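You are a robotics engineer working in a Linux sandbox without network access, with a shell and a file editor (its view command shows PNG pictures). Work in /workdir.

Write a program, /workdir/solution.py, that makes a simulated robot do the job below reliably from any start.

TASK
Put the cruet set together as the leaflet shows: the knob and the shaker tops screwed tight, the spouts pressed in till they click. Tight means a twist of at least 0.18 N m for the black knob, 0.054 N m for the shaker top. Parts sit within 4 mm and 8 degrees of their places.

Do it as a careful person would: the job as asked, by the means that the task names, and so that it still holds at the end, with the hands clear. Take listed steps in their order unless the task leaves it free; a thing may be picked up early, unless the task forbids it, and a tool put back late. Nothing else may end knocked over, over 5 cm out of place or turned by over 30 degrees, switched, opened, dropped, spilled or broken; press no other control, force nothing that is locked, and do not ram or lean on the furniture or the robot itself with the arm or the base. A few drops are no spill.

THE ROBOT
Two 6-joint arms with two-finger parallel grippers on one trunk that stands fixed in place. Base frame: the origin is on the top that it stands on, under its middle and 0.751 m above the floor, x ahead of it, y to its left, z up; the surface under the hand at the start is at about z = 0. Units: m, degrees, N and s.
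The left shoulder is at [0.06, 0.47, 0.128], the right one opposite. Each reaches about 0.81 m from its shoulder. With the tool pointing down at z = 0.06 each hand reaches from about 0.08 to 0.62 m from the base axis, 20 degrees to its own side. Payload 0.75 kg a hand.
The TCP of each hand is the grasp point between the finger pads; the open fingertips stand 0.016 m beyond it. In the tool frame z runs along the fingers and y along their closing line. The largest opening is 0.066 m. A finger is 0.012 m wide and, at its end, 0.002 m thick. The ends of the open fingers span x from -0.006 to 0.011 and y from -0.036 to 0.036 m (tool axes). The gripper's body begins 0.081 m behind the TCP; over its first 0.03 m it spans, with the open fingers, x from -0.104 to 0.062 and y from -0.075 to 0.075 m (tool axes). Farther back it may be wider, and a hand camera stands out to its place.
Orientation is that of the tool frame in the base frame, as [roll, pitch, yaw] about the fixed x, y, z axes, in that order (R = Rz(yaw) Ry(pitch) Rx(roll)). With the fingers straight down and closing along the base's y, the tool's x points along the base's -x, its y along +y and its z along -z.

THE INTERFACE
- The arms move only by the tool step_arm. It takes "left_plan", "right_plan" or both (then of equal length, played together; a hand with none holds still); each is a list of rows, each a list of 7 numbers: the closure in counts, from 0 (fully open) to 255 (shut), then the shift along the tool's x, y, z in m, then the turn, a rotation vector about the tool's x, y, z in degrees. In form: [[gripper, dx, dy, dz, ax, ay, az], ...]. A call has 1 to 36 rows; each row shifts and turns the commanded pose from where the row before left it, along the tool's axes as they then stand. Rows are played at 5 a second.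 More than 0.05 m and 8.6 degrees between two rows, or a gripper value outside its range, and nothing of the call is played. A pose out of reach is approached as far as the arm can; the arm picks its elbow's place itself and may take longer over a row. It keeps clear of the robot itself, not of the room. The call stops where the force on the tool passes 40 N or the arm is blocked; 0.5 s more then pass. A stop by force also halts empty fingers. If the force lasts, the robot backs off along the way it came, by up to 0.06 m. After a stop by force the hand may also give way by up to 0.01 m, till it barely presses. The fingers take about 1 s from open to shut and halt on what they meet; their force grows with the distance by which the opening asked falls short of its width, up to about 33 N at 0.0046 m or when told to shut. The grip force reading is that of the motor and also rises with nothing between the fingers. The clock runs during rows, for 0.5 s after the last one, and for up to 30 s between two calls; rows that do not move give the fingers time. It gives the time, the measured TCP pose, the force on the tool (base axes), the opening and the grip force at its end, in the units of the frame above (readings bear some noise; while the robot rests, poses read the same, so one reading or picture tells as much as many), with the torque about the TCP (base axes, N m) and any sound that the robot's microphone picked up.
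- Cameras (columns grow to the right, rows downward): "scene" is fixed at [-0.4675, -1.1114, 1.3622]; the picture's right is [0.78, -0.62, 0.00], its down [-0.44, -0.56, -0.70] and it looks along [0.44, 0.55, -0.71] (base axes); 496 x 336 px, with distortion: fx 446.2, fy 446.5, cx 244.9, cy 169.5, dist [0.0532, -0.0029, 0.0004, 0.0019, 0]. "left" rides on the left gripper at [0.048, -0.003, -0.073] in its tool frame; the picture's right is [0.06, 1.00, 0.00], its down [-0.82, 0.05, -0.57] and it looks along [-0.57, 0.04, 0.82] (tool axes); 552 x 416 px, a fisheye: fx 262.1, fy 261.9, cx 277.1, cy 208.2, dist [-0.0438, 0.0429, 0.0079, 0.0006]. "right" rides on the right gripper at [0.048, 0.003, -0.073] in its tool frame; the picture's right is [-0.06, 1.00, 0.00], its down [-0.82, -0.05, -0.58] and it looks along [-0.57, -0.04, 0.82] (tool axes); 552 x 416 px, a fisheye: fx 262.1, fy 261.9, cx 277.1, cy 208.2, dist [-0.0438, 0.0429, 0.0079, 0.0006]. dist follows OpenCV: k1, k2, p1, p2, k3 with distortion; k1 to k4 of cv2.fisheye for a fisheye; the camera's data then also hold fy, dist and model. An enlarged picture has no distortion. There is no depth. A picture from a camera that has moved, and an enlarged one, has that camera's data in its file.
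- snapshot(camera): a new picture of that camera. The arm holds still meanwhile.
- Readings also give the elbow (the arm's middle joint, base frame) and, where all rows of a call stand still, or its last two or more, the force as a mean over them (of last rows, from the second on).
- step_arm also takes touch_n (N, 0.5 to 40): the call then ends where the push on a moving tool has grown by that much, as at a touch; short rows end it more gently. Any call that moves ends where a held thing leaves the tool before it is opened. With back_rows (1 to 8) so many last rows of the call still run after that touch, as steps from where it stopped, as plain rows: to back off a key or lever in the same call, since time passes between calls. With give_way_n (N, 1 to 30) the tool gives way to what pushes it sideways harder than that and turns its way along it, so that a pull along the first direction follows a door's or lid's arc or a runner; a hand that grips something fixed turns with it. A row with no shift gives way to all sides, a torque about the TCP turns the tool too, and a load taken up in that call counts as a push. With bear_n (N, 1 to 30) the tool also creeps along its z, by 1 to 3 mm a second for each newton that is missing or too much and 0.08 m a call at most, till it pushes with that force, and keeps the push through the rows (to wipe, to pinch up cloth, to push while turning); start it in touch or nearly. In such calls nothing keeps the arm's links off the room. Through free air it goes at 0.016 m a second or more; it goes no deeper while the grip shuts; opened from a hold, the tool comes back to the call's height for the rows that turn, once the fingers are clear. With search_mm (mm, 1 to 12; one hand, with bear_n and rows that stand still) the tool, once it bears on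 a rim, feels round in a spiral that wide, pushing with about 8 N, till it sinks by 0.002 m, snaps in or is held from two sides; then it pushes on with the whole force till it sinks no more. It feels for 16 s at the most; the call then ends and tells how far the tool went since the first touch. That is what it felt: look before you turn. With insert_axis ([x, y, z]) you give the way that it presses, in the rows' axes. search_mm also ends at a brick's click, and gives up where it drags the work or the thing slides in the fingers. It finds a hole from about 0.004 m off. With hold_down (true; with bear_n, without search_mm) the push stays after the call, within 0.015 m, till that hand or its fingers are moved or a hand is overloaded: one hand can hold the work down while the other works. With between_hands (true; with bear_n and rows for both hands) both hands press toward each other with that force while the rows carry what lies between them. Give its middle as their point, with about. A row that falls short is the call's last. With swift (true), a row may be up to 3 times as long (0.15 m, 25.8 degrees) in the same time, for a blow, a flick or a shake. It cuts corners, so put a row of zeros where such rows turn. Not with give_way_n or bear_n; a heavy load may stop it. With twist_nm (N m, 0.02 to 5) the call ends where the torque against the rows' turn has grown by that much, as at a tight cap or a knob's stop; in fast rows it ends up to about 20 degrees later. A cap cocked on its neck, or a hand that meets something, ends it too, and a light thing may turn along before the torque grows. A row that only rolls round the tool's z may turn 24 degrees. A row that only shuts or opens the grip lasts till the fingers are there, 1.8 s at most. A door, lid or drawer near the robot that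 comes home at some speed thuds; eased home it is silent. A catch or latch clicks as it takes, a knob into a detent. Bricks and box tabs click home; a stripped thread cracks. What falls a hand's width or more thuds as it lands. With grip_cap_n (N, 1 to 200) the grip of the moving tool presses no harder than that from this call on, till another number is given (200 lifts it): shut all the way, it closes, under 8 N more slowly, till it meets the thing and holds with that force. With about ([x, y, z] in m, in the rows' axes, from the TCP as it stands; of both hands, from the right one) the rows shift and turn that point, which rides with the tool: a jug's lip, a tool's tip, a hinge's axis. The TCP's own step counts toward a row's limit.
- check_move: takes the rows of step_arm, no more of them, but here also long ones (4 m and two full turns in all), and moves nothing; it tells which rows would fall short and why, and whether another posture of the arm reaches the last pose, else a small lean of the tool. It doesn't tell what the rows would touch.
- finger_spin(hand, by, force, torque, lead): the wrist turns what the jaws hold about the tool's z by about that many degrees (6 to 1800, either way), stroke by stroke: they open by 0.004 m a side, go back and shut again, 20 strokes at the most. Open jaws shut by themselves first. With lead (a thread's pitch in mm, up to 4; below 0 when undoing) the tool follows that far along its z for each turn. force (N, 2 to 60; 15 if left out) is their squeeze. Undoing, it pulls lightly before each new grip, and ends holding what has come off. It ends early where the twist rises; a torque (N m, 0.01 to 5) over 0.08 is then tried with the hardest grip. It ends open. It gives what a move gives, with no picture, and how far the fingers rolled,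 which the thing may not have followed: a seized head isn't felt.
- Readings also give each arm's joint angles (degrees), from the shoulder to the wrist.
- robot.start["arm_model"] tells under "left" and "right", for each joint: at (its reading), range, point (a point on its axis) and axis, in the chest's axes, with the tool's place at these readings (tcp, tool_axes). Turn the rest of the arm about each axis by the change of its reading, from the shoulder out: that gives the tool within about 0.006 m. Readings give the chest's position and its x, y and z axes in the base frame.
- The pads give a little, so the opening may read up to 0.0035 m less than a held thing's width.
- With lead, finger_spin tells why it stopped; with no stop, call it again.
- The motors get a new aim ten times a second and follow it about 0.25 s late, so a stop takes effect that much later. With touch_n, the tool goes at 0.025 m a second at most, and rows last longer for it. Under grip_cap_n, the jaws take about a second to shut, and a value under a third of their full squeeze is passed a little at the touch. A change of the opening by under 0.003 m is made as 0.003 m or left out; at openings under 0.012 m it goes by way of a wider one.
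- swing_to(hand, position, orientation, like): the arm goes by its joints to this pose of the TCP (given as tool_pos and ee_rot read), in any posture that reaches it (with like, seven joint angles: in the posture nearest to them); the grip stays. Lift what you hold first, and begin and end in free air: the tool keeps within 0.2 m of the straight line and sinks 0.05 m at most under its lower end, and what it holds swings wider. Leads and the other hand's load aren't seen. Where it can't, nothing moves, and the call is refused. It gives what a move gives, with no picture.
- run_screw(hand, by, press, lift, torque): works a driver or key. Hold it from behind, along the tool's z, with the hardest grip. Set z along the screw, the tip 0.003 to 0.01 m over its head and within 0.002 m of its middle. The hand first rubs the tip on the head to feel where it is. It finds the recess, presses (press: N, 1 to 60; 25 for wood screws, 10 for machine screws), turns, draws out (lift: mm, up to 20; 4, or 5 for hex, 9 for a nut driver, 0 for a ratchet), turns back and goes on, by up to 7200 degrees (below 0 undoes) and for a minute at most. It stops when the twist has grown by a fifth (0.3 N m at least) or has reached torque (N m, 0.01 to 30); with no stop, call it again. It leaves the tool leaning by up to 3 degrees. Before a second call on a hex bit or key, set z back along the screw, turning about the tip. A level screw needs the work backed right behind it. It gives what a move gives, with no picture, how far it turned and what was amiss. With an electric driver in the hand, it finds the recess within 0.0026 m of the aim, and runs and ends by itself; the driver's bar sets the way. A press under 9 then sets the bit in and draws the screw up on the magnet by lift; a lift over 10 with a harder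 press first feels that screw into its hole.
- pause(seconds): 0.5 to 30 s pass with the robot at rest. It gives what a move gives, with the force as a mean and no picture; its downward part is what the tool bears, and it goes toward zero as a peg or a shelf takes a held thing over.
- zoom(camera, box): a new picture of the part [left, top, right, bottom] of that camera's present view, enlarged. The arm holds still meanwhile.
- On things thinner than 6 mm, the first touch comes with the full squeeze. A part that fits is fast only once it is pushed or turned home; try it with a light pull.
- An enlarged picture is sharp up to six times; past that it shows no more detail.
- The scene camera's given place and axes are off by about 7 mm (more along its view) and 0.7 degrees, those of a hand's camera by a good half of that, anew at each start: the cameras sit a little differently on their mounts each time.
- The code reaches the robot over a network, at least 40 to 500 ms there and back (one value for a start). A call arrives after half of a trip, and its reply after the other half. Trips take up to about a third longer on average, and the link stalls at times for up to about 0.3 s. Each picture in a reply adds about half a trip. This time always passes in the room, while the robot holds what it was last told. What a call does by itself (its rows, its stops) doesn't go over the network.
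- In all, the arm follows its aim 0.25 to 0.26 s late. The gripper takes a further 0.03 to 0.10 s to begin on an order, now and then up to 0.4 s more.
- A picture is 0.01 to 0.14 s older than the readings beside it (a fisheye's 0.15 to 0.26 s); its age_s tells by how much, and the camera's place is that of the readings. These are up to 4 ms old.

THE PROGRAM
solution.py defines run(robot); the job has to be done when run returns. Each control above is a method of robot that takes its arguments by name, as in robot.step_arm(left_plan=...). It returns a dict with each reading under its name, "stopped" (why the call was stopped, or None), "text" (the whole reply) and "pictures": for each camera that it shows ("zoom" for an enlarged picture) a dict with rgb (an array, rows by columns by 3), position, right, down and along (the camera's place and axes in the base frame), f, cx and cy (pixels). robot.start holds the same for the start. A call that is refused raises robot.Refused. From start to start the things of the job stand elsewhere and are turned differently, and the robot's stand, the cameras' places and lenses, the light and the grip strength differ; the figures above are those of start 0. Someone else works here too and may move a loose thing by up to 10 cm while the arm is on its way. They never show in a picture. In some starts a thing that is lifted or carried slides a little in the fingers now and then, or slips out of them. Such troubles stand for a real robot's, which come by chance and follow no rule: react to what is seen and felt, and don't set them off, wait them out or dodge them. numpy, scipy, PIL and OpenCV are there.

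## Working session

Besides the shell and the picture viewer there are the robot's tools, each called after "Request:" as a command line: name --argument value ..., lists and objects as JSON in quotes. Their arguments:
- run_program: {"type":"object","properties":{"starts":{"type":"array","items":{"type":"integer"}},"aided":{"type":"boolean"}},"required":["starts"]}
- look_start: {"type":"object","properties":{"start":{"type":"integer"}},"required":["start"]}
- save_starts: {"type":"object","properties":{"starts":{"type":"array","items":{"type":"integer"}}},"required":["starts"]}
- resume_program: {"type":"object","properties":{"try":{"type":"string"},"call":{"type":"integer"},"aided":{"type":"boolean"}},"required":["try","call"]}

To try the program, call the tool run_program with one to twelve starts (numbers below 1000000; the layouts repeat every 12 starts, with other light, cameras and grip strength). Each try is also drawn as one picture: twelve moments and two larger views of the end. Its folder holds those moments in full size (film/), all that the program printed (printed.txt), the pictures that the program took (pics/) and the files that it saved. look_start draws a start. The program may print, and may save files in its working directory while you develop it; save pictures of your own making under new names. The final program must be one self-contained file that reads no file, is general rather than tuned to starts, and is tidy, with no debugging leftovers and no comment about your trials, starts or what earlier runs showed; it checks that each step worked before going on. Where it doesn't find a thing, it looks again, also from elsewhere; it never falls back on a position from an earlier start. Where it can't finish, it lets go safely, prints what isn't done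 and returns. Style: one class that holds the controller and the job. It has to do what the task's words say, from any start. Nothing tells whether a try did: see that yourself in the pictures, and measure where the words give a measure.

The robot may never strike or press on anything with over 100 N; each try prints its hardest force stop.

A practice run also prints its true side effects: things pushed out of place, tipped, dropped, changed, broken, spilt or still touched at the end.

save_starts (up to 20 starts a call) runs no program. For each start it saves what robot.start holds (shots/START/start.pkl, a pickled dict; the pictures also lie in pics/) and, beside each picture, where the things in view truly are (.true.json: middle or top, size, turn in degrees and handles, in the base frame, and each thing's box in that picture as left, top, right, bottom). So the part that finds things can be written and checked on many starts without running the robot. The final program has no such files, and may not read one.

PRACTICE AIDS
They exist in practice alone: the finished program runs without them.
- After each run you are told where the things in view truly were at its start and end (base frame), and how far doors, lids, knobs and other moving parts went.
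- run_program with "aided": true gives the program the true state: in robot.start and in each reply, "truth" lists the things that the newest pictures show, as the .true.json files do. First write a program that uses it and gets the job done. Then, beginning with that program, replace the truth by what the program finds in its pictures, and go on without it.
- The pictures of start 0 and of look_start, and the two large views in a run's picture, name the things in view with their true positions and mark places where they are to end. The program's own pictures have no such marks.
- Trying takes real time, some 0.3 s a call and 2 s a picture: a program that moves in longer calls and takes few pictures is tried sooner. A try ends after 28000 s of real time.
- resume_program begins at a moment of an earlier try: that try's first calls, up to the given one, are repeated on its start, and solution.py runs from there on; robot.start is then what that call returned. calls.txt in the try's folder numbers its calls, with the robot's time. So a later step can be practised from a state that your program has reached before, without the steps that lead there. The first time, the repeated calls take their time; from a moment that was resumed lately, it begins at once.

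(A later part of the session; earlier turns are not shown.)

```bash
cd /workdir; cat src/a_x_shapes.py
```

```text
def ring(radius, height, spacing, at=(0, 0)):
    """Points, tangents and outward directions round a level circle (mm)."""
    count = max(int(2 * np.pi * radius / spacing), 10)
    outward = heading(np.arange(count) * 2 * np.pi / count)
    return np.r_[at, height] + radius * outward, np.cross(UP, outward), outward


def edge_rows(points, tangents, face, other_face, crease, concave=False):
    """Edge samples: point, tangent, both faces' normals, weight as a crease, and concavity."""
    columns = [np.broadcast_to(part, points.shape) for part in (points * MM, tangents, face, other_face)]
    return np.hstack(columns + [np.tile([crease, concave], (len(points), 1))])


def box_edges(low, high, spacing, inward=False, standing=True):
    """The top and bottom edges of a box (mm), or those of a recess."""
    corners = np.array([low[:2], (high[0], low[1]), high[:2], (low[0], high[1])], float)
    rows = []
    for start, end in zip(corners, np.roll(corners, -1, 0)):
        count = max(int(norm(end - start) / spacing), 1)
        line = start + (np.arange(count)[:, None] + 0.5) / count * (end - start)
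        tangent = unit(np.r_[end - start, 0])
        side = np.cross(tangent, UP) * (-1 if inward else 1)
        rows.append(edge_rows(np.c_[line, np.full(count, high[2])], tangent, side, UP, 0.7))
        rows.append(edge_rows(np.c_[line, np.full(count, low[2])], tangent, side, UP if standing else -UP, 0.7, standing))
    return np.vstack(rows)


def hole_edges(radius, bottom, top, spacing, at):
    """Both rims of a hole in a plate that is seen from above."""
    points, tangents, outward = ring(radius, top, spacing, at)
    return np.vstack([edge_rows(points, tangents, -outward, UP, 0.7),
                      edge_rows(points - (top - bottom) * UP, tangents, -outward, UP, 0.7, True)])


def turned_surface(profile, spacing, colours=()):
    """Edge, limb and skin samples of a profile (radius, height) turned about z."""
    profile = np.array(profile, float)
    sides = np.diff(profile, axis=0)
    normals = unit(sides[:, ::-1] * [1, -1])
    edges, limbs, skin = [], [np.zeros((0, 4))], []
    for (radius, height), before, after in zip(profile[1:], normals, normals[1:]):
        points, tangents, outward = ring(radius, height, spacing)
        faces = [normal[0] * outward + normal[1] * UP for normal in (before, after)]
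        concave = before[0] * after[1] < before[1] * after[0]
        edges.append(edge_rows(points, tangents, *faces, 0.7 * (before @ after < 0.6), concave))
    for start, side, normal in zip(profile, sides, normals):
        count = int(norm(side) / spacing + 0.5)
        if normal[0] > 0.05 and count:
            along = start + (np.arange(count)[:, None] + 0.5) / count * side
            limbs.append(np.c_[along * MM, np.tile(normal, (count, 1))])
        count = int(norm(side) / (2 * spacing)) + 1
        for radius, height in start + (np.arange(count)[:, None] + 0.5) / count * side:
            for tint, (_, low, high) in enumerate(colours):
                if normal[0] > -0.5 and low <= height <= high:
                    points, _, outward = ring(radius, height, 2 * spacing)
                    area = 2 * np.pi * radius * norm(side) / count / len(points) * MM ** 2
                    skin.append(np.c_[points * MM, normal[0] * outward + normal[1] * UP,
                                      np.tile([area, tint], (len(points), 1))])
    return np.vstack(edges), np.vstack(limbs), np.vstack(skin or [np.zeros((0, 8))])


def finish_shape(shape):
    """Add what follows from a shape's solids: its middle, reach and a filling of balls."""
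    shape.solids = np.array(shape.solids)
    extent = shape.solids[:, 12:15] + shape.solids[:, 15:].max(1)[:, None] * [1, 1, 0]
    low, high = (shape.solids[:, :3] - extent).min(0), (shape.solids[:, :3] + extent).max(0)
    shape.middle, shape.height = (low + high) / 2, high[2]
    shape.reach = norm(shape.edges[:, :3] - shape.middle).max()
    balls = []
    for solid in shape.solids:
        centre, half, radius = solid[:3], solid[12:15], solid[15:].max()
        if radius:
            size = min(radius * 0.5, half[2])
            for height in np.linspace(size - half[2], half[2] - size, int(half[2] / max(size, 0.006) * 1.2) + 1):
                girth = np.interp(height, [-half[2], half[2]], solid[15:])
                around = heading(np.arange(8) * np.pi / 4) * (girth - size) if radius > 0.005 else np.zeros((1, 3))
                balls += [np.r_[centre + point + height * UP, size if radius > 0.005 else radius] for point in around]
        else:
            size = half.min()
            grid = [np.linspace(size - h, h - size, int((h - size) / 0.011) + 1) for h in half]
            balls += [np.r_[centre + point, size] for point in itertools.product(*grid)]
    shape.balls = np.array(balls)
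    shape.hull = shape.edges[:, :3] if shape.turned else np.array(list(itertools.product(*zip(low, high))))
    return shape


def turned_shape(name, colours, profile, solids, spacing, mass, **traits):
    """A turned part; colours is one tint, or a list of bands (tint, from height, to height)."""
    colours = [(colours, 0, 200)] if isinstance(colours, str) else colours
    edges, limbs, skin = turned_surface(profile, spacing, colours)
    return finish_shape(Record(name=name, tints=[band[0] for band in colours], edges=edges, limbs=limbs, skin=skin, turned=True,
                               profile=np.array(profile) * MM, solids=[cone(*row) for row in solids],
                               spacing=spacing * MM, mass=mass, **traits))


def flat_shape(name, tint, edges, solids, spacing, mass, skin, post=None):
    """A part with straight edges, and perhaps a turned post on its z axis."""
    limbs = np.zeros((0, 4))
    if post:
        rings, limbs, _ = turned_surface(post, 2.5)
        edges = edges + [rings]
    skin = np.array([(x * MM, y * MM, z * MM, 0, 0, 1, (3 * spacing * MM) ** 2, 0) for x, y, z in skin])
    return finish_shape(Record(name=name, tints=(tint,), edges=np.vstack(edges), limbs=limbs, skin=skin,
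                               turned=False, solids=solids, spacing=spacing * MM, mass=mass))


def bottle_shape(name, tint):
    return turned_shape(name, [(tint, 0, 35), (tint, 58, 108)], [(0, 0), (20, 0), (22, 2), (22, 73), (21.3, 76.5), (12.2, 93.2), (12.2, 107),
                                        (11.2, 108), (8.4, 108), (8.4, 100)],
                        [(0, 75, 22), (75, 93, 22, 12.2), (93, 108, 12.2)], 3.5, 0.1)


def caster_shape(name, tint):
    return turned_shape(name, [(tint, 0, 36), (tint, 54, 68)], [(0, 0), (16, 0), (18, 2), (18, 56), (17.3, 57.6), (15.5, 58.3), (13.4, 58.3),
                                        (13.4, 68), (0, 68)], [(0, 58, 18), (58, 68, 13.4)], 3.0, 0.06)


def tube_shape(name, tint, radius, height, spacing):
    return turned_shape(name, tint, [(4.6, 3), (4.6, 0), (radius, 0), (radius, height), (4.6, height), (4.6, height - 3)],
                        [(0, height, radius)], spacing, 0.02)


# The stand and the rack have their origin under the rod, x toward the back and y to the left.
TRAY_FLOOR = 0.014
RACK_PLATE = 0.032
RACK_HOLES = {"oil": (22, 70, 22.8), "vinegar": (22, -70, 22.8), "salt": (-50, 78, 18.8), "pepper": (-50, 26, 18.8),
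              "sugar": (-50, -26, 18.8), "pot": (-50, -78, 18.8)}
SHAPES = {shape.name: shape for shape in (
    flat_shape("stand", "wood",
               [box_edges((-87, -120, 0), (63, 120, 20), 6), box_edges((-80, -113, 14), (56, 113, 20), 6, True)],
               [box((-87, -120, 0), (63, 120, 14)), box((-87, -120, 14), (-80, 120, 20)), box((56, -120, 14), (63, 120, 20)),
                box((-87, -120, 14), (63, -113, 20)), box((-87, 113, 14), (63, 120, 20)), cone(14, 182, 4)], 6, 0.35,
               itertools.product(range(-66, 50, 18), range(-99, 100, 18), [14]),
               post=[(4, 14), (4, 167), (3.8, 168), (3.8, 180.5), (2.7, 182), (0, 182)]),
    flat_shape("rack", "steel",
               [box_edges((-79, -112, 28), (55, 112, 32), 5, standing=False)]
               + [hole_edges(radius, 28, 32, 4, (x, y)) for x, y, radius in RACK_HOLES.values()],
               [box((-79, -112, 28), (55, 112, 32)), cone(32, 52, 12)]
               + [cone(0, 28, 4, at=(x, y)) for x in (-73, 49) for y in (-106, 106)], 5, 0.2,
               itertools.product((-74, -20, -8), range(-100, 101, 20), [32]),
               post=[(20, 32), (12, 32), (12, 52), (4.7, 52), (4.7, 48)]),
    flat_shape("plain board", "board", [box_edges((-134, -134, 0), (134, 134, 10), 9)],
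               [box((-134, -134, 0), (134, 134, 10))], 9, 0, itertools.product(range(-121, 122, 27), range(-121, 122, 27), [10])),
    flat_shape("holder board", "board",
               [box_edges((-135, -114, 0), (135, 114, 10), 9), box_edges((-114, -100, 10), (-76, 100, 28), 9)],
               [box((-135, -114, 0), (135, 114, 10)), box((-114, -100, 10), (-76, 100, 28)),
                box((-102, -77, 28), (-99, -63, 54)), box((-91, -77, 28), (-88, -63, 54)),
                box((-99, -77, 28), (-91, -74, 54)), box((-99, -66, 28), (-91, -63, 54))],
               9, 0, itertools.product(range(-121, 122, 27), range(-100, 101, 25), [10])),
    tube_shape("stem", "wood", 11, 95, 3.0),
    tube_shape("collar", "white", 16, 10, 2.2),
    turned_shape("knob", "black", [(4, 4), (4, 0), (12, 0), (12, 10.3), (17, 14.3), (17, 29), (15.5, 32.5), (12, 34), (0, 34)],
                 [(0, 12, 12), (12, 30, 17), (30, 34, 17, 13)], 2.5, 0.03),
    bottle_shape("oil", "green"),
    bottle_shape("vinegar", "red"),
    turned_shape("spout", [("cork", 0, 11.9), ("metal", 12, 48)],
                 [(0, 0), (6.6, 0), (8.1, 3), (8.1, 12), (12.5, 12), (12.5, 22.5), (12, 23), (4.5, 23), (2.7, 48), (0, 48)],
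                 [(0, 12, 8.1), (12, 23, 12.5), (23, 48, 4.5, 2.7)], 2.0, 0.015),
    caster_shape("salt", "white"),
    caster_shape("pepper", "black"),
    caster_shape("sugar", "teal"),
    turned_shape("top", [("metal", 12, 19)], [(0, 12), (14, 12), (14, 0), (17, 0), (17, 12.6), (15.9, 14.8), (13.9, 15.7), (8.5, 17.8), (0, 18.4)],
                 [(0, 14, 17), (14, 18, 16, 8)], 2.2, 0.015),
    turned_shape("pot", "yellow", [(0, 0), (17, 0), (18, 1), (18, 46), (14.5, 46), (14.5, 36)], [(0, 46, 18)], 2.8, 0.04),
    turned_shape("liner", "blue", [(0, 0), (13, 0), (14, 1), (14, 54), (11, 54), (11, 44)], [(0, 54, 14)], 2.8, 0.02),
    turned_shape("lid", "yellow", [(4.2, 4), (4.2, 0), (9.1, 0), (10.1, 1.8), (10.1, 7), (16, 7), (16, 14.2), (15.4, 15.4),
                                      (14.1, 16), (4.2, 16), (4.2, 12)], [(0, 7, 10.1), (7, 16, 16)], 2.2, 0.01),
    turned_shape("dipper", [("scarlet", 26, 44)], [(0, 0), (2, 0), (3.5, 3), (3.5, 26), (7.5, 26), (7.5, 40.8), (6.5, 43), (4.3, 44), (0, 44)],
                 [(0, 26, 3.5), (26, 44, 7.5)], 1.8, 0.005),
)}


def outline(shape, eyes):
    """Edge samples of a shape as seen from eyes in its own frame: points, tangents, weights."""
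    edges, eyes = shape.edges, eyes[:, None]
    sight = eyes - edges[:, :3]
    front, other = dot(sight, edges[:, 6:9]) > 0, dot(sight, edges[:, 9:12]) > 0
    weights = np.where(front & other, edges[:, 12], (front != other) * (1 - edges[:, 13]))
    points = [np.broadcast_to(edges[:, :3], sight.shape)]
    tangents, weights = [np.broadcast_to(edges[:, 3:6], sight.shape)], [weights]
    radius, height, outward, upward = shape.limbs.T
    cos = (radius - upward / outward * (eyes[..., 2] - height)) / (norm(eyes[..., :2]) + 1e-9)
    for sign in (-1, 1):
        radial = heading(np.arctan2(eyes[..., 1], eyes[..., 0]) + sign * np.arccos(np.clip(cos, -1, 1)))
        points.append(radial * radius[:, None] + height[:, None] * UP)
        tangents.append(outward[:, None] * UP - upward[:, None] * radial)
        weights.append((abs(cos) < 1) * np.sqrt(1 - dot(unit(eyes - points[-1]), tangents[-1]) ** 2))
    points, tangents, weights = (np.concatenate(part, 1) for part in (points, tangents, weights))
    shown = np.nonzero(weights)
    weights[shown] *= ~hidden_by(shape.solids[shape.solids[:, 15] > 0], eyes[shown[0], 0], points[shown])
    return points, tangents, weights


def ball_grid(radius, step):
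    marks = np.arange(-int(radius / step), int(radius / step) + 1) * step
    points = np.stack(np.meshgrid(marks, marks, marks, indexing="ij"), -1).reshape(-1, 3)
    return points[norm(points) <= radius]


def attitudes(tilts, step):
    """Frames whose z has one of the given tilts from upright, all round in even steps (degrees)."""
    axes = []
    for tilt in np.array(tilts) * DEG:
        count = max(int(360 * np.sin(tilt) / step + 0.5), 1)
        axes += list(heading(np.arange(count) * 2 * np.pi / count) * np.sin(tilt) + np.cos(tilt) * UP)
    return frame_along(np.array(axes))


TINT_BAND = 6 * MM
# Log brightness, log red/green and log blue/green against the scene's light parts: means, then spreads.
TINTS = {name: np.float32(row).reshape(2, 3) for name, row in {
    "white": (0.25, -0.07, 0.08, 0.22, 0.06, 0.08), "black": (-1.1, 0.04, 0.0, 0.3, 0.07, 0.1),
    "steel": (-0.07, 0.02, 0.02, 0.25, 0.06, 0.07), "metal": (-0.3, 0.02, 0.01, 0.42, 0.08, 0.1),
    "cork": (-0.35, 0.14, -0.28, 0.3, 0.06, 0.1), "wood": (-0.69, 0.29, -0.26, 0.18, 0.06, 0.1),
    "green": (-0.5, -0.14, -0.65, 0.35, 0.08, 0.22), "red": (-0.9, 0.7, 0.0, 0.35, 0.2, 0.12),
    "scarlet": (-0.6, 0.92, -0.2, 0.3, 0.2, 0.12), "teal": (-0.3, -0.53, 0.02, 0.35, 0.18, 0.1),
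    "yellow": (-0.25, 0.12, -0.88, 0.4, 0.08, 0.22), "blue": (-0.67, -0.2, 0.69, 0.35, 0.16, 0.22),
    "board": (-0.12, 0.07, -0.17, 0.28, 0.05, 0.09), "table": (-1.28, 0.33, -0.18, 0.27, 0.13, 0.13)}.items()}
BOARDS = ("plain board", "holder board")
LARGE_THINGS = ("stand", "rack")
SMALL_THINGS = ("stem", "collar", "knob", "oil", "vinegar", "spout 1", "spout 2", "salt", "pepper", "sugar",
                "top 1", "top 2", "top 3", "pot", "liner", "lid", "dipper")
LEAFLET_LEAN = 30 * DEG


def shape_of(name):
    return SHAPES[name.rstrip(" 123")]


LOOSE_ATTITUDES = attitudes((0, 20, 68, 90, 112, 160, 180), 16)
GRID_STEP = 0.005
GRID_LEVELS = np.array([0.012, 0.021, 0.032, 0.042, 0.056])
SURE, DOUBTFUL = 0.45, 0.12
SOCKET_FLOOR = 0.028


def middle_of(thing):
    return thing.position + thing.frame @ thing.shape.middle


def belief(shifts, turns, axes=np.eye(3)):
    """Information matrix of a pose that is known to so many mm and degrees along the given axes."""
    both = np.kron(np.eye(2), axes)
    return both @ np.diag(np.r_[np.ones(3) * shifts * MM, np.ones(3) * turns * DEG] ** -2) @ both.T


def scatter(size):
    """Covariance of a place that is known to so many mm."""
    return np.eye(3) * (size * MM) ** 2


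def slack_of(view):
    """How far a picture's camera may be from where it is believed to be."""
    return np.sqrt(np.linalg.eigvalsh(view.slack)[-1])


LOOSE = belief(15, 25)
LEVEL = belief((30, 30, 2), (0.12, 0.12, 17))

# Where the pads may take each shape: from height, to height, radius (mm).
BOTTLE_BANDS, CASTER_BANDS = [(35, 73, 22), (94, 107, 12.2)], [(25, 56, 18)]
GRIP_BANDS = {"stand": [(150, 180, 4)], "rack": [(33, 52, 12)], "stem": [(35, 95, 11)], "collar": [(0, 10, 16)],
              "knob": [(14, 29, 17)], "oil": BOTTLE_BANDS, "vinegar": BOTTLE_BANDS, "spout": [(25, 44, 3.9)],
              "salt": CASTER_BANDS, "pepper": CASTER_BANDS, "sugar": CASTER_BANDS, "top": [(0, 13, 17)],
              "pot": [(15, 46, 18)], "liner": [(20, 54, 14)], "lid": [(7, 15, 16)], "dipper": [(26, 42, 7.5)]}

# The leaflet's steps: the part, what carries it, its place on that and how deep it goes in (mm).
STEPS = {name: Record(name=name, carrier=carrier, place=np.array(place) * MM, depth=depth * MM) for name, carrier, place, depth in (
    ("rack", "stand", (0, 0, 14), 140), ("stem", "stand", (0, 0, 66), 116), ("collar", "stand", (0, 0, 161), 21),
    ("knob", "stand", (0, 0, 171), 11), ("oil", "rack", (22, 70, 0), 32), ("vinegar", "rack", (22, -70, 0), 32),
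    ("spout 1", "oil", (0, 0, 96), 12), ("spout 2", "vinegar", (0, 0, 96), 12), ("salt", "rack", (-50, 78, 0), 32),
    ("pepper", "rack", (-50, 26, 0), 32), ("sugar", "rack", (-50, -26, 0), 32), ("top 1", "salt", (0, 0, 58), 10),
    ("top 2", "pepper", (0, 0, 58), 10), ("top 3", "sugar", (0, 0, 58), 10), ("pot", "rack", (-50, -78, 0), 32),
    ("liner", "pot", (0, 0, 4), 42), ("lid", "liner", (0, 0, 47), 7), ("dipper", "lid", (0, 0, -10), 26))}
HOVER = 0.007
PICK_PLAY, RELEASE_PLAY = 0.006, 0.004


def grasp_options(shape):
    """Ways to hold a shape across its axis: the tool's lean, its pose for yaw 0, the width, and the length of pad in touch."""
    options = []
    for low, high, radius in GRIP_BANDS[shape.name]:
        line = np.arange(low + 0.5, high)
        heights = np.arange(high + 2, low, -max(2.5, (high - low) / 5))
        for lean, height, depth in itertools.product(range(-135, 136, 15), heights, (11, 5)):
            frame = tool_frame(0.0, lean * DEG)
            position = (height * UP - frame @ [PAD_CENTRE / MM * (lean != 0), 0, depth]) * MM
            x, _, z = ((line[:, None] * UP - position / MM) @ frame).T
            touch = ((z < 16) & (z > -4) & (abs(x - 3.5) < 5 + 0.25 * (16 - z))).sum()
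            balls = hand_balls((2 * radius + 2) * MM)
            gap = distance_to(shape.solids, position + balls[:, :3] @ frame.T, 0.05) - balls[:, 3]
            inside = (shape.hull - position) @ frame
            if touch >= 6 and gap.min() > -0.5 * MM and gap[2 * len(FINGER_BALLS):].min() > 0.006:
                options.append(Record(lean=lean, position=position, frame=frame, width=2 * radius * MM, touch=touch * MM,
                                      height=height * MM, retreat=min(FINGERTIP - inside[:, 2].min(), 0.045) + 0.008))
    return options


def spun(grasp, yaw):
    """A grasp turned round the thing's axis."""
    spin = turn_about(2, yaw)
    return Record(**{**vars(grasp), "position": spin @ grasp.position, "frame": spin @ grasp.frame})


def swept_balls(grasp, play):
    """Balls, in the thing's frame, of a hand that shuts on it or opens and backs away."""
    balls = np.vstack([hand_balls(grasp.width)] + [hand_balls(grasp.width + 2 * play) - [0, 0, back, 0] for back in (0, 0.015, 0.04)])
    balls[:, :3] = grasp.position + balls[:, :3] @ grasp.frame.T
    return balls


# A thread: how high the part sits before it takes, how far it surely turns freely and how far in all, the push and the
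# twist (with a margin for the wrist's friction) for tightening, over how many readings that is averaged, and the tool's leans.
THREADS = {"knob": Record(start=0.007, free_turn=1500 * DEG, full_turn=2200 * DEG, push=12, twist=0.29, readings=1, leans=(0,)),
           "top": Record(start=0.0065, free_turn=640 * DEG, full_turn=800 * DEG, push=18, twist=0.1, readings=4,
                         leans=(-30, -15, 15, 30))}
CLOCKWISE = -np.arange(72) * 5 * DEG
# Radius of each circle with which a caught part is rubbed in, and how much deeper the hand aims meanwhile.
RUBS = np.array([(1.0, 4.5), (1.6, 4.5), (2.2, 4.5), (2.8, 4.5), (3.4, 5.5), (1.8, 8), (4.0, 5.5), (2.6, 8)]) * MM
LIGHT_PUSH = 3
STANDOFF = 0.03
CLOSE_MERIT = 0.35
GRIP_FORCE, HARD_GRIP = 22, 200
# Where the stand is put for the work: both hands reach all of it there.
WORK_PLACE = np.array([0.265, 0.005, 0.0])
ATTEMPTS = 6
# Heights over its seat up to which a part counts as home, and as started if it has to be screwed or pressed home.
SEATED = 0.003
STARTED = {"knob": 0.0095, "top": 0.0095, "spout": 0.0095, "liner": 0.038, "lid": 0.0045, "dipper": 0.02}
```

```bash
cd /workdir; cat src/c_vision.py; cat src/a_world.py | head -60
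```

```text
    # ------------------------------------------------------------------ fitting shapes to pictures

    @staticmethod
    def pixel_size(view, point):
        """Width of a pixel at a point, in metres."""
        across = frame_along(point - view.centre)[:, :2].T * MM
        return MM / norm(project(view, point + across) - project(view, point)).mean()

    @staticmethod
    def tones(rgb):
        """Log brightness and two log colour ratios."""
        mix = np.array([[0.3, 0.5, 0.2], [1.0, -1.0, 0.0], [0.0, -1.0, 1.0]], np.float32)
        return np.log(rgb.astype(np.float32) + 10) @ mix.T

    @staticmethod
    def tint_match(view, tones, tint):
        """How much more pixels look like a tint than like the table or the boards, from 0 to 1."""
        def likeness(name):
            offset = (tones - view.arm.light - TINTS[name][0]) / TINTS[name][1]
            return 1 / (1 + dot(offset, offset) / 8) ** 4

        own = likeness(tint)
        return own / (own + likeness("table") + likeness("board") * (tint != "board") + 0.07)

    @staticmethod
    def sample(image, pixels):
        pixels = np.clip(pixels, -5, 2000).astype(np.float32)
        return cv2.remap(image, pixels[..., 0], pixels[..., 1], cv2.INTER_LINEAR, borderMode=cv2.BORDER_REPLICATE)

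    @staticmethod
    def view_balls(view):
        """Balls of both arms as they stood when a picture was taken."""
        found = []
        for arm, reading, opening in view.postures:
            position, frame, _, points = arm_frames(arm, reading + arm.errors[:6])
            balls = hand_balls(opening)
            if arm is view.arm:
                balls = balls[:2 * len(FINGER_BALLS)]
            balls[:, :3] = position + balls[:, :3] @ frame.T
            links = np.vstack([np.linspace(points[1], points[2], 8), np.linspace(points[2], points[3], 8)[:-1]])
            found += [balls * [1, 1, 1, 1.15] + [0, 0, 0, MM], np.c_[links, np.full(len(links), 0.035)]]
        return np.vstack(found)

    def unblocked(self, view, points, solids):
        """Which points lie inside a picture with nothing known in front of them."""
        pixels, offset = project(view, points), points - view.centre
        depth = norm(offset)
        rays = offset / depth[:, None]
        clear = ((pixels > 3) & (pixels < np.array(view.size) - 4)).all(1) & (rays @ view.frame[:, 2] > 0.42)
        if not clear.any():
            return clear
        balls = self.view_balls(view)
        towards = balls[:, :3] - view.centre
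        along = rays @ towards.T
        covered = (dot(towards, towards) - along ** 2 < balls[:, 3] ** 2) & (along > 0) & (along < depth[:, None] + 2 * MM)
        clear &= ~covered.any(1)
        clear[clear] = ~hidden_by(solids, view.centre, points[clear])
        return clear

    def patch(self, view, centre, radius, step):
        """The picture redrawn on a square that faces the camera, with the points of that square."""
        axes = frame_along(centre - view.centre)
        marks = np.arange(-int(radius / step), int(radius / step) + 1) * step
        points = centre + marks[None, :, None] * axes[:, 0] + marks[:, None, None] * axes[:, 1]
        blur = 0.45 * step / self.pixel_size(view, centre)
        image = cv2.GaussianBlur(view.rgb, (0, 0), blur) if blur > 0.6 else view.rgb
        return self.tones(self.sample(image, project(view, points))), points, axes

    @staticmethod
    def edge_directions(tones):
        """For each pixel the doubled angle of its edge, as a vector that is longer for a clearer edge."""
        smooth = cv2.GaussianBlur(tones, (0, 0), 0.7) * np.float32([1, 1.6, 1.6])
        gx, gy = (cv2.Sobel(smooth, -1, *order, scale=0.125) for order in ((1, 0), (0, 1)))
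        power = dot(gx, gx) + dot(gy, gy)
        scale = 1 / (power + 0.35 * cv2.GaussianBlur(power, (0, 0), 2.0) + 0.02 ** 2)
        return np.dstack([(dot(gx, gx) - dot(gy, gy)) * scale, 2 * dot(gx, gy) * scale])

    def search(self, shape, centre, views, frames, span, solids, heights, count=3):
        """Best poses of a shape near a point, by edge and tint votes; its lowest point lies within heights."""
        step = shape.spacing / 2.2
        moves = ball_grid(span, 2 * step)
        slide = int(span / step) + 1
        total = np.zeros((len(frames), len(moves)), np.float32)
        for view in views:
            tones, square, axes = self.patch(view, centre, (shape.reach + span) * 1.15 + 4 * step, step)
            size, depth = len(square), norm(centre - view.centre)
            coarse = square[::4, ::4] + (view.centre - square[::4, ::4]) * (shape.reach * 0.6 / depth)
            clear = self.unblocked(view, coarse.reshape(-1, 3), solids).reshape(coarse.shape[:2])
            if not clear.any():
                continue
            clear = np.kron(clear, np.ones((4, 4), np.float32))[2:, 2:]
            clear = np.pad(clear, (0, 2), "edge")[:size, :size]
            maps = np.dstack([self.edge_directions(tones), np.full((size, size), -0.2)]) * clear[..., None]
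            tints = np.dstack([(self.tint_match(view, tones, tint) - 0.3) * clear for tint in shape.tints])

            def windows(image, points):
                local = (points + centre - view.centre) @ axes
                corner = np.rint(local[:, :2] / local[:, 2:] * depth / step).astype(int) + size // 2 - slide
                corner = np.clip(corner, 0, size - 2 * slide - 1)
                strips = np.lib.stride_tricks.sliding_window_view(image, (2 * slide + 1, 2 * slide + 1), (1, 2))
                return strips[:, corner[:, 1], corner[:, 0]].reshape(-1, (2 * slide + 1) ** 2)

            maps, tints = (np.ascontiguousarray(np.moveaxis(image, 2, 0), np.float32) for image in (maps, tints))
            eyes = (view.centre - centre) @ frames + shape.middle
            local = (moves + centre - view.centre) @ axes
            cell = np.clip(np.rint(local[:, :2] / local[:, 2:] * depth / step).astype(int) + slide, 0, 2 * slide)
            cell = cell[:, 1] * (2 * slide + 1) + cell[:, 0]
            trust = min(1.0, 1.1 * MM / self.pixel_size(view, centre))
            for k, (points, tangents, weights) in enumerate(zip(*outline(shape, eyes))):
                shown = weights > 0
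                along = tangents[shown] @ frames[k].T @ axes
                angle = 2 * np.arctan2(along[:, 1], along[:, 0])
                mix = np.float32([-np.cos(angle), -np.sin(angle), np.ones_like(angle)] * weights[shown])
                votes = mix.ravel() @ windows(maps, (points[shown] - shape.middle) @ frames[k].T)
                skin = shape.skin
                area = skin[:, 6] * dot(unit(eyes[k] - skin[:, :3]), skin[:, 3:6]) / (shape.spacing * TINT_BAND)
                skin, area = skin[area > 0], area[area > 0]
                mix = np.float32(area * (skin[:, 7] == np.arange(len(tints))[:, None]))
                votes += mix.ravel() @ windows(tints, (skin[:, :3] - shape.middle) @ frames[k].T)
                votes = cv2.dilate(votes.reshape(2 * slide + 1, -1), np.ones((3, 3)), iterations=int(slack_of(view) / step + 0.3))
                total[k] += trust * votes.ravel()[cell]
        lowest = ((shape.hull - shape.middle) @ frames[:, 2].T).min(0)
        lowest = centre[2] + moves[:, 2] + lowest[:, None]
        total[(lowest < heights[0] - 1.5 * step) | (lowest > heights[1] + 1.5 * step)] = -1e6
        poses = []
        for _ in range(count):
            k, m = np.unravel_index(total.argmax(), total.shape)
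            poses.append(Record(shape=shape, position=centre + moves[m] - frames[k] @ shape.middle, frame=frames[k]))
            axis = 2 if shape.turned else 0
            alike = frames[:, :, axis] @ frames[k, :, axis] > np.cos(25 * DEG)
            total[np.ix_(alike, norm(moves - moves[m]) < 6 * MM)] = -1e6
        return poses

    def find_edges(self, view, image, points, tangents, window, grain):
        """For outline samples: the direction across, the offset to the best edge, and its strength."""
        across = unit(np.cross(tangents, points - view.centre))
        pixels = project(view, points)
        side, ahead = ((project(view, points + grain * way) - pixels) for way in (across, tangents))
        half = int(2.2 * window / grain) + 2
        marks = np.arange(-half, half + 1)
        line = pixels[:, None] + marks[:, None] * side[:, None]
        lines = [self.sample(image, line + k * ahead[:, None]).astype(np.float32) for k in (-2, -1, 0, 1, 2)]
        behind, tones, beyond = (self.tones(sum(part) / len(part)) * np.float32([1, 1.6, 1.6])
                                 for part in (lines[:2], lines, lines[3:]))
        change, askew = norm(tones[:, 2:] - tones[:, :-2]), norm(beyond - behind)[:, 2:-2]
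        before, here, after = change[:, :-2], change[:, 1:-1], change[:, 2:]
        offsets = (marks[2:-2] + 0.5 * (after - before) / np.maximum(2 * here - before - after, 1e-6)) * grain
        strength = (here >= before) * (here > after) * here ** 2 / (here ** 2 + 0.06 ** 2 + 2 * askew ** 2 + 0.1 * change.max(1)[:, None] ** 2)
        best = np.arange(len(points)), (strength * np.exp(-0.5 * np.minimum((offsets / window) ** 2, 50))).argmax(1)
        return across, np.clip(offsets[best], -3 * window, 3 * window), np.minimum(1.15 * strength[best], 1)

    def seen_outline(self, thing, view, solids):
        """Points, tangents and weights of the part of a thing's outline that a picture should show."""
        eye = (view.centre - thing.position) @ thing.frame
        points, tangents, weights = (part[0] for part in outline(thing.shape, eye[None]))
        points, shown = thing.position + points @ thing.frame.T, weights > 0
        shown[shown] = self.unblocked(view, points[shown], solids)
        return points[shown], tangents[shown] @ thing.frame.T, weights[shown]

    def edge_votes(self, thing, view, solids, span):
        """How well a thing's outline lies on a picture's edges for a square of shifts across the line of sight."""
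        points, tangents, weights = self.seen_outline(thing, view, solids)
        if len(points) < 6:
            return np.zeros((1, 1), np.float32), np.zeros((1, 1, 3)), np.eye(3)[:, :2]
        middle = points.mean(0)
        pixel, axes = self.pixel_size(view, middle), frame_along(middle - view.centre)[:, :2]
        step = max(0.5 * MM, pixel, span / 16)
        marks = np.arange(-int(span / step), int(span / step) + 1) * step
        shifts = marks[:, None, None] * axes[:, 0] + marks[:, None] * axes[:, 1]
        small = cv2.resize(view.rgb, None, fx=pixel / step, fy=pixel / step, interpolation=cv2.INTER_AREA)
        pixels = (project(view, points[:, None] + shifts.reshape(-1, 3)) + 0.5) * pixel / step - 0.5
        along = project(view, points + MM * tangents) - project(view, points)
        angle = 2 * np.arctan2(along[:, 1], along[:, 0])
        votes = -np.einsum("kn,nmk->m", np.array([np.cos(angle), np.sin(angle)]) * weights,
                           self.sample(self.edge_directions(self.tones(small)), pixels))
        return np.float32(np.maximum(votes, 0)).reshape(shifts.shape[:2]), shifts, axes / step

    def slide(self, thing, views, solids, span, prior):
        """The shift of a thing, and a further one for each picture, that lay its outline best on their edges."""
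        moves = ball_grid(span, max(0.5 * MM, span / 10))
        total, found = np.zeros(len(moves)), []
        for view in views:
            votes, shifts, axes = self.edge_votes(thing, view, solids, span + 3 * slack_of(view))
            across = unit(axes.T)
            firmness = across.T @ np.linalg.inv(across @ view.slack @ across.T) @ across
            loose = cv2.dilate(votes, np.uint8(dot(shifts @ firmness, shifts) < 2.5))
            total += loose[tuple(np.clip(np.rint(moves @ axes).astype(int) + len(votes) // 2, 0, len(votes) - 1).T)]
            found.append((votes.ravel(), shifts.reshape(-1, 3), across.T @ across, firmness))
        move = moves[((total + 1) * np.exp(-0.02 * dot(moves @ prior[:3, :3], moves))).argmax()]
        extras = []
        for votes, shifts, flatten, firmness in found:
            rest = shifts - move @ flatten
            extras.append(rest[((votes + 1) * np.exp(-0.05 * dot(rest @ firmness, rest))).argmax()] * (votes.size > 1))
        return move, extras

    def refine(self, thing, views, solids, window, prior=LOOSE, span=0.0):
        """Pull a thing's pose onto the edges in the pictures, each of which may be off by its slack.

        The prior is a 6 x 6 information matrix for shift and turn about the shape's middle.
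        """
        moved, shifts = np.zeros(6), np.zeros((len(views), 3))
        if span or max(map(slack_of, views)) > MM:
            moved[:3], shifts = self.slide(thing, views, solids, span, prior)
        shape, frame, sights = thing.shape, thing.frame, []
        position, middle = thing.position + moved[:3], middle_of(thing) + moved[:3]
        for view, shift in zip(views, shifts):
            pixel = self.pixel_size(view, middle)
            grain = max(0.7 * pixel, 0.25 * MM)
            sights.append(Record(view=view, grain=grain, shift=shift, image=view.rgb if grain < 1.3 * pixel
                                 else cv2.GaussianBlur(view.rgb, (0, 0), 0.45 * grain / pixel)))
        for round_ in range(8):
            information, pull = prior.copy(), -prior @ moved
            for sight in sights:
                view, reach = sight.view, max(window * 0.72 ** round_, 0.45 * MM, 1.1 * sight.grain)
                eye = (view.centre - position - sight.shift) @ frame
                points, tangents, weights = (part[0] for part in outline(shape, eye[None]))
                points, tangents = position + points @ frame.T, tangents @ frame.T
                if round_ in (0, 4):
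                    sight.clear = weights > 0
                    sight.clear[sight.clear] = self.unblocked(view, points[sight.clear], solids)
                shown = sight.clear & (weights > 0)
                own, tug, sight.tally = np.zeros((6, 6)), np.zeros(6), (0, 0, 0)
                if shown.sum() >= 4:
                    across, offsets, strength = self.find_edges(view, sight.image, points[shown] + sight.shift,
                                                                tangents[shown], reach, sight.grain)
                    near = np.exp(-0.25 * (offsets / reach) ** 2)
                    rows = np.hstack([across, np.cross(points[shown] - middle, across)])
                    weighted = rows.T * weights[shown] * strength * near / (0.6 * MM + sight.grain) ** 2
                    own, tug = weighted @ rows, weighted @ offsets
                    sight.tally = (weights[shown] @ (strength * near ** 2), weights[shown].sum(), weights.sum())
                firmness = np.linalg.inv(view.slack)
                sight.slack = np.linalg.inv(own[:3, :3] + firmness)
                taken = sight.slack @ (tug[:3] - firmness @ sight.shift)
                sight.shift, sight.follows = sight.shift + taken, sight.slack @ own[:3]
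                information += own - own[:, :3] @ sight.follows
                pull += tug - own[:, :3] @ taken
            step = np.linalg.solve(information, pull)
            for sight in sights:
                sight.shift = sight.shift - sight.follows @ step
            moved += step
            middle, frame = middle + step[:3], turn(step[3:]) @ frame
            position = middle - frame @ shape.middle
        tally = np.array([sight.tally for sight in sights], float).reshape(-1, 3)
        return Record(shape=shape, position=position, frame=frame, spread=np.linalg.inv(information), tally=tally,
                      shifts=[(sight.shift, sight.slack) for sight in sights], support=tally[:, 0].sum() / (tally[:, 1].sum() + 3),
                      sightings=(tally[:, 1] / (tally[:, 2] + 1e-9)).sum())


# A solid is one row: centre (3), frame (9), half sizes (3), radius at the bottom and the top.
def box(low, high):
    low, high = np.array(low) * MM, np.array(high) * MM
    return np.r_[(low + high) / 2, np.eye(3).ravel(), (high - low) / 2, 0, 0]


def cone(bottom, top, radius, top_radius=None, at=(0, 0)):
    radii = [radius, radius if top_radius is None else top_radius]
    return np.r_[np.r_[at, (bottom + top) / 2] * MM, np.eye(3).ravel(),
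                 np.r_[0, 0, (top - bottom) / 2, radii] * MM]


def rod_between(start, end, radius):
    return np.r_[(start + end) / 2, frame_along(end - start).ravel(),
                 0, 0, norm(end - start) / 2, radius, radius]


def placed_solids(solids, position, frame):
    moved = np.array(solids, float)
    moved[:, :3] = position + moved[:, :3] @ frame.T
    moved[:, 3:12] = (frame @ moved[:, 3:12].reshape(-1, 3, 3)).reshape(-1, 9)
    return moved


def solid_distance(solid, points):
    local = (points - solid[:3]) @ solid[3:12].reshape(3, 3)
    half, (bottom, top) = solid[12:15], solid[15:]
    along = abs(local[..., 2]) - half[2]
    if bottom or top:
        slope = (top - bottom) / (2 * half[2])
        radius = (top + bottom) / 2 + slope * np.clip(local[..., 2], -half[2], half[2])
        across = (norm(local[..., :2]) - radius) / np.hypot(1, slope)
    else:
        x, y = abs(local[..., 0]) - half[0], abs(local[..., 1]) - half[1]
        across = np.where((x > 0) & (y > 0), np.hypot(x, y), np.maximum(x, y))
    return np.where((across > 0) & (along > 0), np.hypot(across, along), np.maximum(across, along))


def distance_to(solids, points, limit):
    """Signed distance from each point to the nearest solid, exact up to the limit."""
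    flat = points.reshape(-1, 3)
    nearest = np.full(len(flat), float(limit))
    if len(solids) and len(flat):
        extent = solids[:, 12:15] + solids[:, 15:].max(1)[:, None] * [1, 1, 0]
        extent = apply(abs(solids[:, 3:12]).reshape(-1, 3, 3), extent) + limit
        low, high = solids[:, :3] - extent, solids[:, :3] + extent
        x, y, z = np.ascontiguousarray(flat.T)
        for k in np.flatnonzero(((low < flat.max(0)) & (high > flat.min(0))).all(1)):
            near = np.flatnonzero((z < high[k, 2]) & (y > low[k, 1]) & (y < high[k, 1])
                                  & (x > low[k, 0]) & (x < high[k, 0]))
            if len(near):
                nearest[near] = np.minimum(nearest[near], solid_distance(solids[k], flat[near]))
    return nearest.reshape(points.shape[:-1])


def hidden_by(solids, eyes, points):
    """Which lines of sight from points to eyes pass through a solid, a little under its skin."""
    skin, hidden = 0.7 * MM, np.zeros(len(points), bool)
```

```bash
cd /workdir; sed -n 60,119p src/a_world.py; grep -n "def scenery" -A14 src/b_motion.py; cat ed.py; cat mk.sh; cat lib.py | head -50
```

```text
    skin, hidden = 0.7 * MM, np.zeros(len(points), bool)
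    sights = eyes - points
    halves = solids[:, 12:15] + solids[:, 15:].max(1)[:, None] * [1, 1, 0] - skin
    offsets = solids[:, None, :3] - points
    share = np.clip(dot(offsets, sights) / dot(sights, sights), 0, 1)
    near = norm(offsets - share[..., None] * sights) < norm(halves)[:, None]
    for k in np.flatnonzero(near.any(1)):
        tried, frame = np.flatnonzero(near[k] & ~hidden), solids[k, 3:12].reshape(3, 3)
        start, way = -offsets[k, tried] @ frame, sights[tried] @ frame + 1e-12
        bounds = np.sort([(-halves[k] - start) / way, (halves[k] - start) / way], 0)
        enter, leave = np.maximum(bounds[0].max(1), 0), np.minimum(bounds[1].min(1), 1)
        hit = enter < leave
        if solids[k, 15:].any():
            closest = np.clip(-dot(start[:, :2], way[:, :2]) / dot(way[:, :2], way[:, :2]), enter, leave)
            probes = start + np.array([enter, closest, leave])[..., None] * way
            radius = np.interp(probes[..., 2], solids[k, 14] * np.array([-1, 1]), solids[k, 15:])
            hit &= (norm(probes[..., :2]) < radius - skin).any(0)
        hidden[tried] = hit
    return hidden


def finger_balls():
    """Balls (x, y, z, radius) that fill one finger, y counted from its tip's inner face."""
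    balls = []
    for z in (14.5, 11, 7, 2, -4, -11, -20, -31, -44, -58):
        inner = 0.095 * (16 - z)
        radius = (np.interp(z, [-45, -33, 6, 16], [27, 24, 5.5, 2.5]) - inner) / 2
        low = np.interp(z, [-45, -35, 0, 16], [-23, -19, -6, -1.5]) + radius
        high = np.interp(z, [-45, -35, 0, 16], [31, 23, 12, 8.5]) - radius
        balls += [(x, inner + radius, z, radius) for x in np.linspace(low, high, 3)]
    return np.array(balls) * MM


FINGER_BALLS = finger_balls()
BODY_BALLS = np.array(
    [(x, y, -85, 15) for x in (-7, 7) for y in range(-62, 63, 31)]
    + [(x, y, z, 8) for x in (-14, 14) for y in (-69, 69) for z in (-78, -92)]
    + [(32, 0, -82, 10), (52, 0, -80, 12), (-26, 0, -102, 14), (-45, 0, -114, 15), (-8, 0, -114, 28),
       (0, 0, -150, 34), (0, 0, -198, 40)]
    + [(x, y, z, 18) for x, z in ((-72, -118), (-92, -108)) for y in (-9, 9)]) * MM
HAND_SOLIDS = np.array([box((-23, -60, -72), (31, 60, 16)), box((-22, -76, -100), (64, 76, -70)),
                        box((-106, -24, -136), (22, 24, -92)), cone(-235, -130, 36)])
ROBOT_SOLIDS = np.array(
    [box((-2000, -2000, -200), (2000, 2000, 0)), cone(0, 95, 52),
     rod_between(np.array([0, 0, 0.07]), np.array([-0.17, 0, 0.64]), 0.025)]
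    + [solid for y in (-470, 470) for solid in (cone(0, 12, 108, at=(60, y)), cone(0, 160, 68, at=(60, y)))])
# The robot refuses to bring a hand, as its motors read it, this near to the arm's own base.
BASE_GUARD = {hand: cone(0, 60, 63, 78, at=(68, 470 * SIDE[hand])) for hand in HANDS}
GUARD_MARGIN = 0.031
# What the arms keep out of until the table has been looked at.
UNSEEN = np.array([box((60, -560, 0), (560, 560, 125)), box((170, -80, 0), (400, 80, 185)),
                   box((520, -300, 0), (800, 140, 130)), box((590, -300, 0), (800, 140, 275))])
# What lies round the work area is never looked at.
SURROUNDS = np.array([box((-300, -1200, 0), (1200, -630, 300)), box((-300, 630, 0), (1200, 1200, 300)),
                      box((700, -700, 0), (1200, 700, 300))])


def hand_balls(opening):
    finger = FINGER_BALLS + [0, opening / 2, 0, 0]
    return np.vstack([finger, finger * [1, -1, 1, 1], BODY_BALLS])
193:    def scenery(self, without=()):
194-        """Solids of everything that stands in the room."""
195-        things = [placed_solids(thing.shape.solids, thing.position, thing.frame)
196-                  for name, thing in self.things.items() if name not in without]
197-        return np.vstack([ROBOT_SOLIDS, self.fixtures] + things)
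198-
199-    def arm_solids(self, arm, q=None):
200-        position, frame, _, points = arm_frames(arm, self.joints(arm) if q is None else q)
201-        return np.vstack([placed_solids(HAND_SOLIDS, position, frame),
202-                          rod_between(points[1], points[2], 0.05), rod_between(points[2], points[3], 0.04)])
203-
204-    def obstacles(self, arm):
205-        return np.vstack([self.scenery([arm.held.thing.name] if arm.held else ()), self.unseen, self.arm_solids(arm.other)])
206-
207-    @staticmethod
def sub(f, a, b, n=1):
    f = f if '.' in f else __import__('glob').glob('/workdir/src/'+f+'*.py')[0]
    s=open(f).read(); assert s.count(a)>=1, (f,a); open(f,'w').write(s.replace(a,b) if n==0 else s.replace(a,b,n))
def between(f, a, b, new):
    f = f if '.' in f else __import__('glob').glob('/workdir/src/'+f+'*.py')[0]
    s=open(f).read(); i=s.index(a); j=s.index(b,i+1) if b else len(s); open(f,'w').write(s[:i]+new+s[j:])
#!/bin/bash
# mk.sh [experiment.py] [checkpoint]
cd /workdir; cat src/[a-y]*.py dev.py $1 > solution.py
if [ -n "$2" ]; then realpath $2 > resume.txt; else rm -f resume.txt; fi
python3 -m py_compile solution.py
# offline loader: builds the solution's namespace from src/
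import os,glob
os.environ['OPENBLAS_NUM_THREADS']='1'
for _f in sorted(glob.glob('/workdir/src/*.py')): pass
exec(compile(''.join(open(f).read() for f in sorted(glob.glob('/workdir/src/[a-y]*.py'))),'/workdir/v/built.py','exec'))
open('/workdir/v/built.py','w').write(''.join(open(f).read() for f in sorted(glob.glob('/workdir/src/[a-y]*.py'))))
import pickle,sys,time,json
np.set_printoptions(precision=2,suppress=True,linewidth=190); cv2.setNumThreads(1)
def fake(start):
    return CruetAssembler(Record(start=pickle.load(open(f'/workdir/shots/{start}/start.pkl','rb'))))
def hcat(ims):
    h=max(i.shape[0] for i in ims); return np.hstack([np.pad(i,((0,h-i.shape[0]),(0,2),(0,0))) for i in ims])
def vcat(ims):
    w=max(i.shape[1] for i in ims); return np.vstack([np.pad(i,((0,2),(0,w-i.shape[1]),(0,0))) for i in ims])
def grid(ims,n): return vcat([hcat(ims[i:i+n]) for i in range(0,len(ims),n)])
def bright(rgb): return (255*(rgb[:,:,::-1]/255.)**.7).astype(np.uint8).copy()
def ck(path):
    j=CruetAssembler.__new__(CruetAssembler); j.__dict__.update(pickle.load(open(path,'rb')))
    j.__dict__.setdefault("views", [])
    for v in j.views: v.slack=scatter(.3)
    for a in j.arms: a.lens.slack=scatter(1.5); a.__dict__.setdefault('push', 0.0); a.__dict__.setdefault('guard', GUARD_MARGIN)
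    j.__dict__.setdefault('fitted', []); j.__dict__.setdefault('setbacks', 0); j.__dict__.setdefault('unseen', UNSEEN[:0]); j.fixtures=np.vstack(j.fixtures) if len(j.fixtures) else SURROUNDS; j.__dict__.setdefault('views', [])
    for t in j.things.values(): t.shape=SHAPES[t.shape.name]
    return j
def survey_ck(s): return ck(f'/workdir/sv/{s}.pkl')
NAMES={'cruet stand':'stand','holed rack':'rack','wooden stem':'stem','white collar':'collar','oil bottle':'oil','vinegar bottle':'vinegar','salt caster':'salt','pepper caster':'pepper','sugar caster':'sugar','mustard pot':'pot','blue liner':'liner','mustard lid':'lid','mustard dipper':'dipper','black knob':'knob','pouring spout':'spout','shaker top':'top'}
def draw(j,view,fit,size=220,solids=None,zoom=1.35,rad=None):
    sh=fit.shape; c=fit.position+fit.frame@sh.middle; ax=frame_along(c-view.centre); rad=rad or sh.reach*zoom
    m=np.linspace(-rad,rad,size); P=c+m[None,:,None]*ax[:,0]*-1+m[:,None,None]*ax[:,1]*-1
    im=bright(j.sample(view.rgb,project(view,P)))
    p,t,w=(a[0] for a in outline(sh,((view.centre-fit.position)@fit.frame)[None])); p=fit.position+p[w>0]@fit.frame.T
    ok=j.unblocked(view,p,ROBOT_SOLIDS if solids is None else solids)
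    l=(p-view.centre)@ax; uv=-l[:,:2]/l[:,2:]*norm(c-view.centre)/rad*(size-1)/2+(size-1)/2
    for q,o in zip(uv,ok): cv2.circle(im,tuple(np.round(q*16).astype(int).tolist()),12,(255,0,255) if o else (128,64,0),-1,cv2.LINE_AA,4)
    return im
def label(im,t): cv2.putText(im,t,(2,11),0,.38,(0,255,255),1); return im
def load_views(j, d, lo=1, hi=10**6):
    """views of a run (from views.pkl, or rebuilt from the wide pictures' json)"""
    arms={a.name:a for a in j.arms}; out=[]
    if os.path.exists(d+'/views.pkl'):
        f=open(d+'/views.pkl','rb'); files={}
        for p in glob.glob(d+'/pics/*.json'):
            if 'true' not in p: c=json.load(open(p)); files[tuple(np.round(c['position'],4)),round(c['cx'],1)]=p[:-4]+'png'
        while True:
            try: r=pickle.load(f)
            except EOFError: break
            if lo<=r['call']<=hi:
                v=Record(**r); v.arm=arms[r['arm']]; v.postures=[(arms[n],q,o) for n,q,o in r['postures']]
                v.rgb=cv2.imread(files[r['key']])[:,:,::-1].copy(); v.centre,v.frame=j.camera_pose(v.arm,v.reading); out.append(v)
        return out
```

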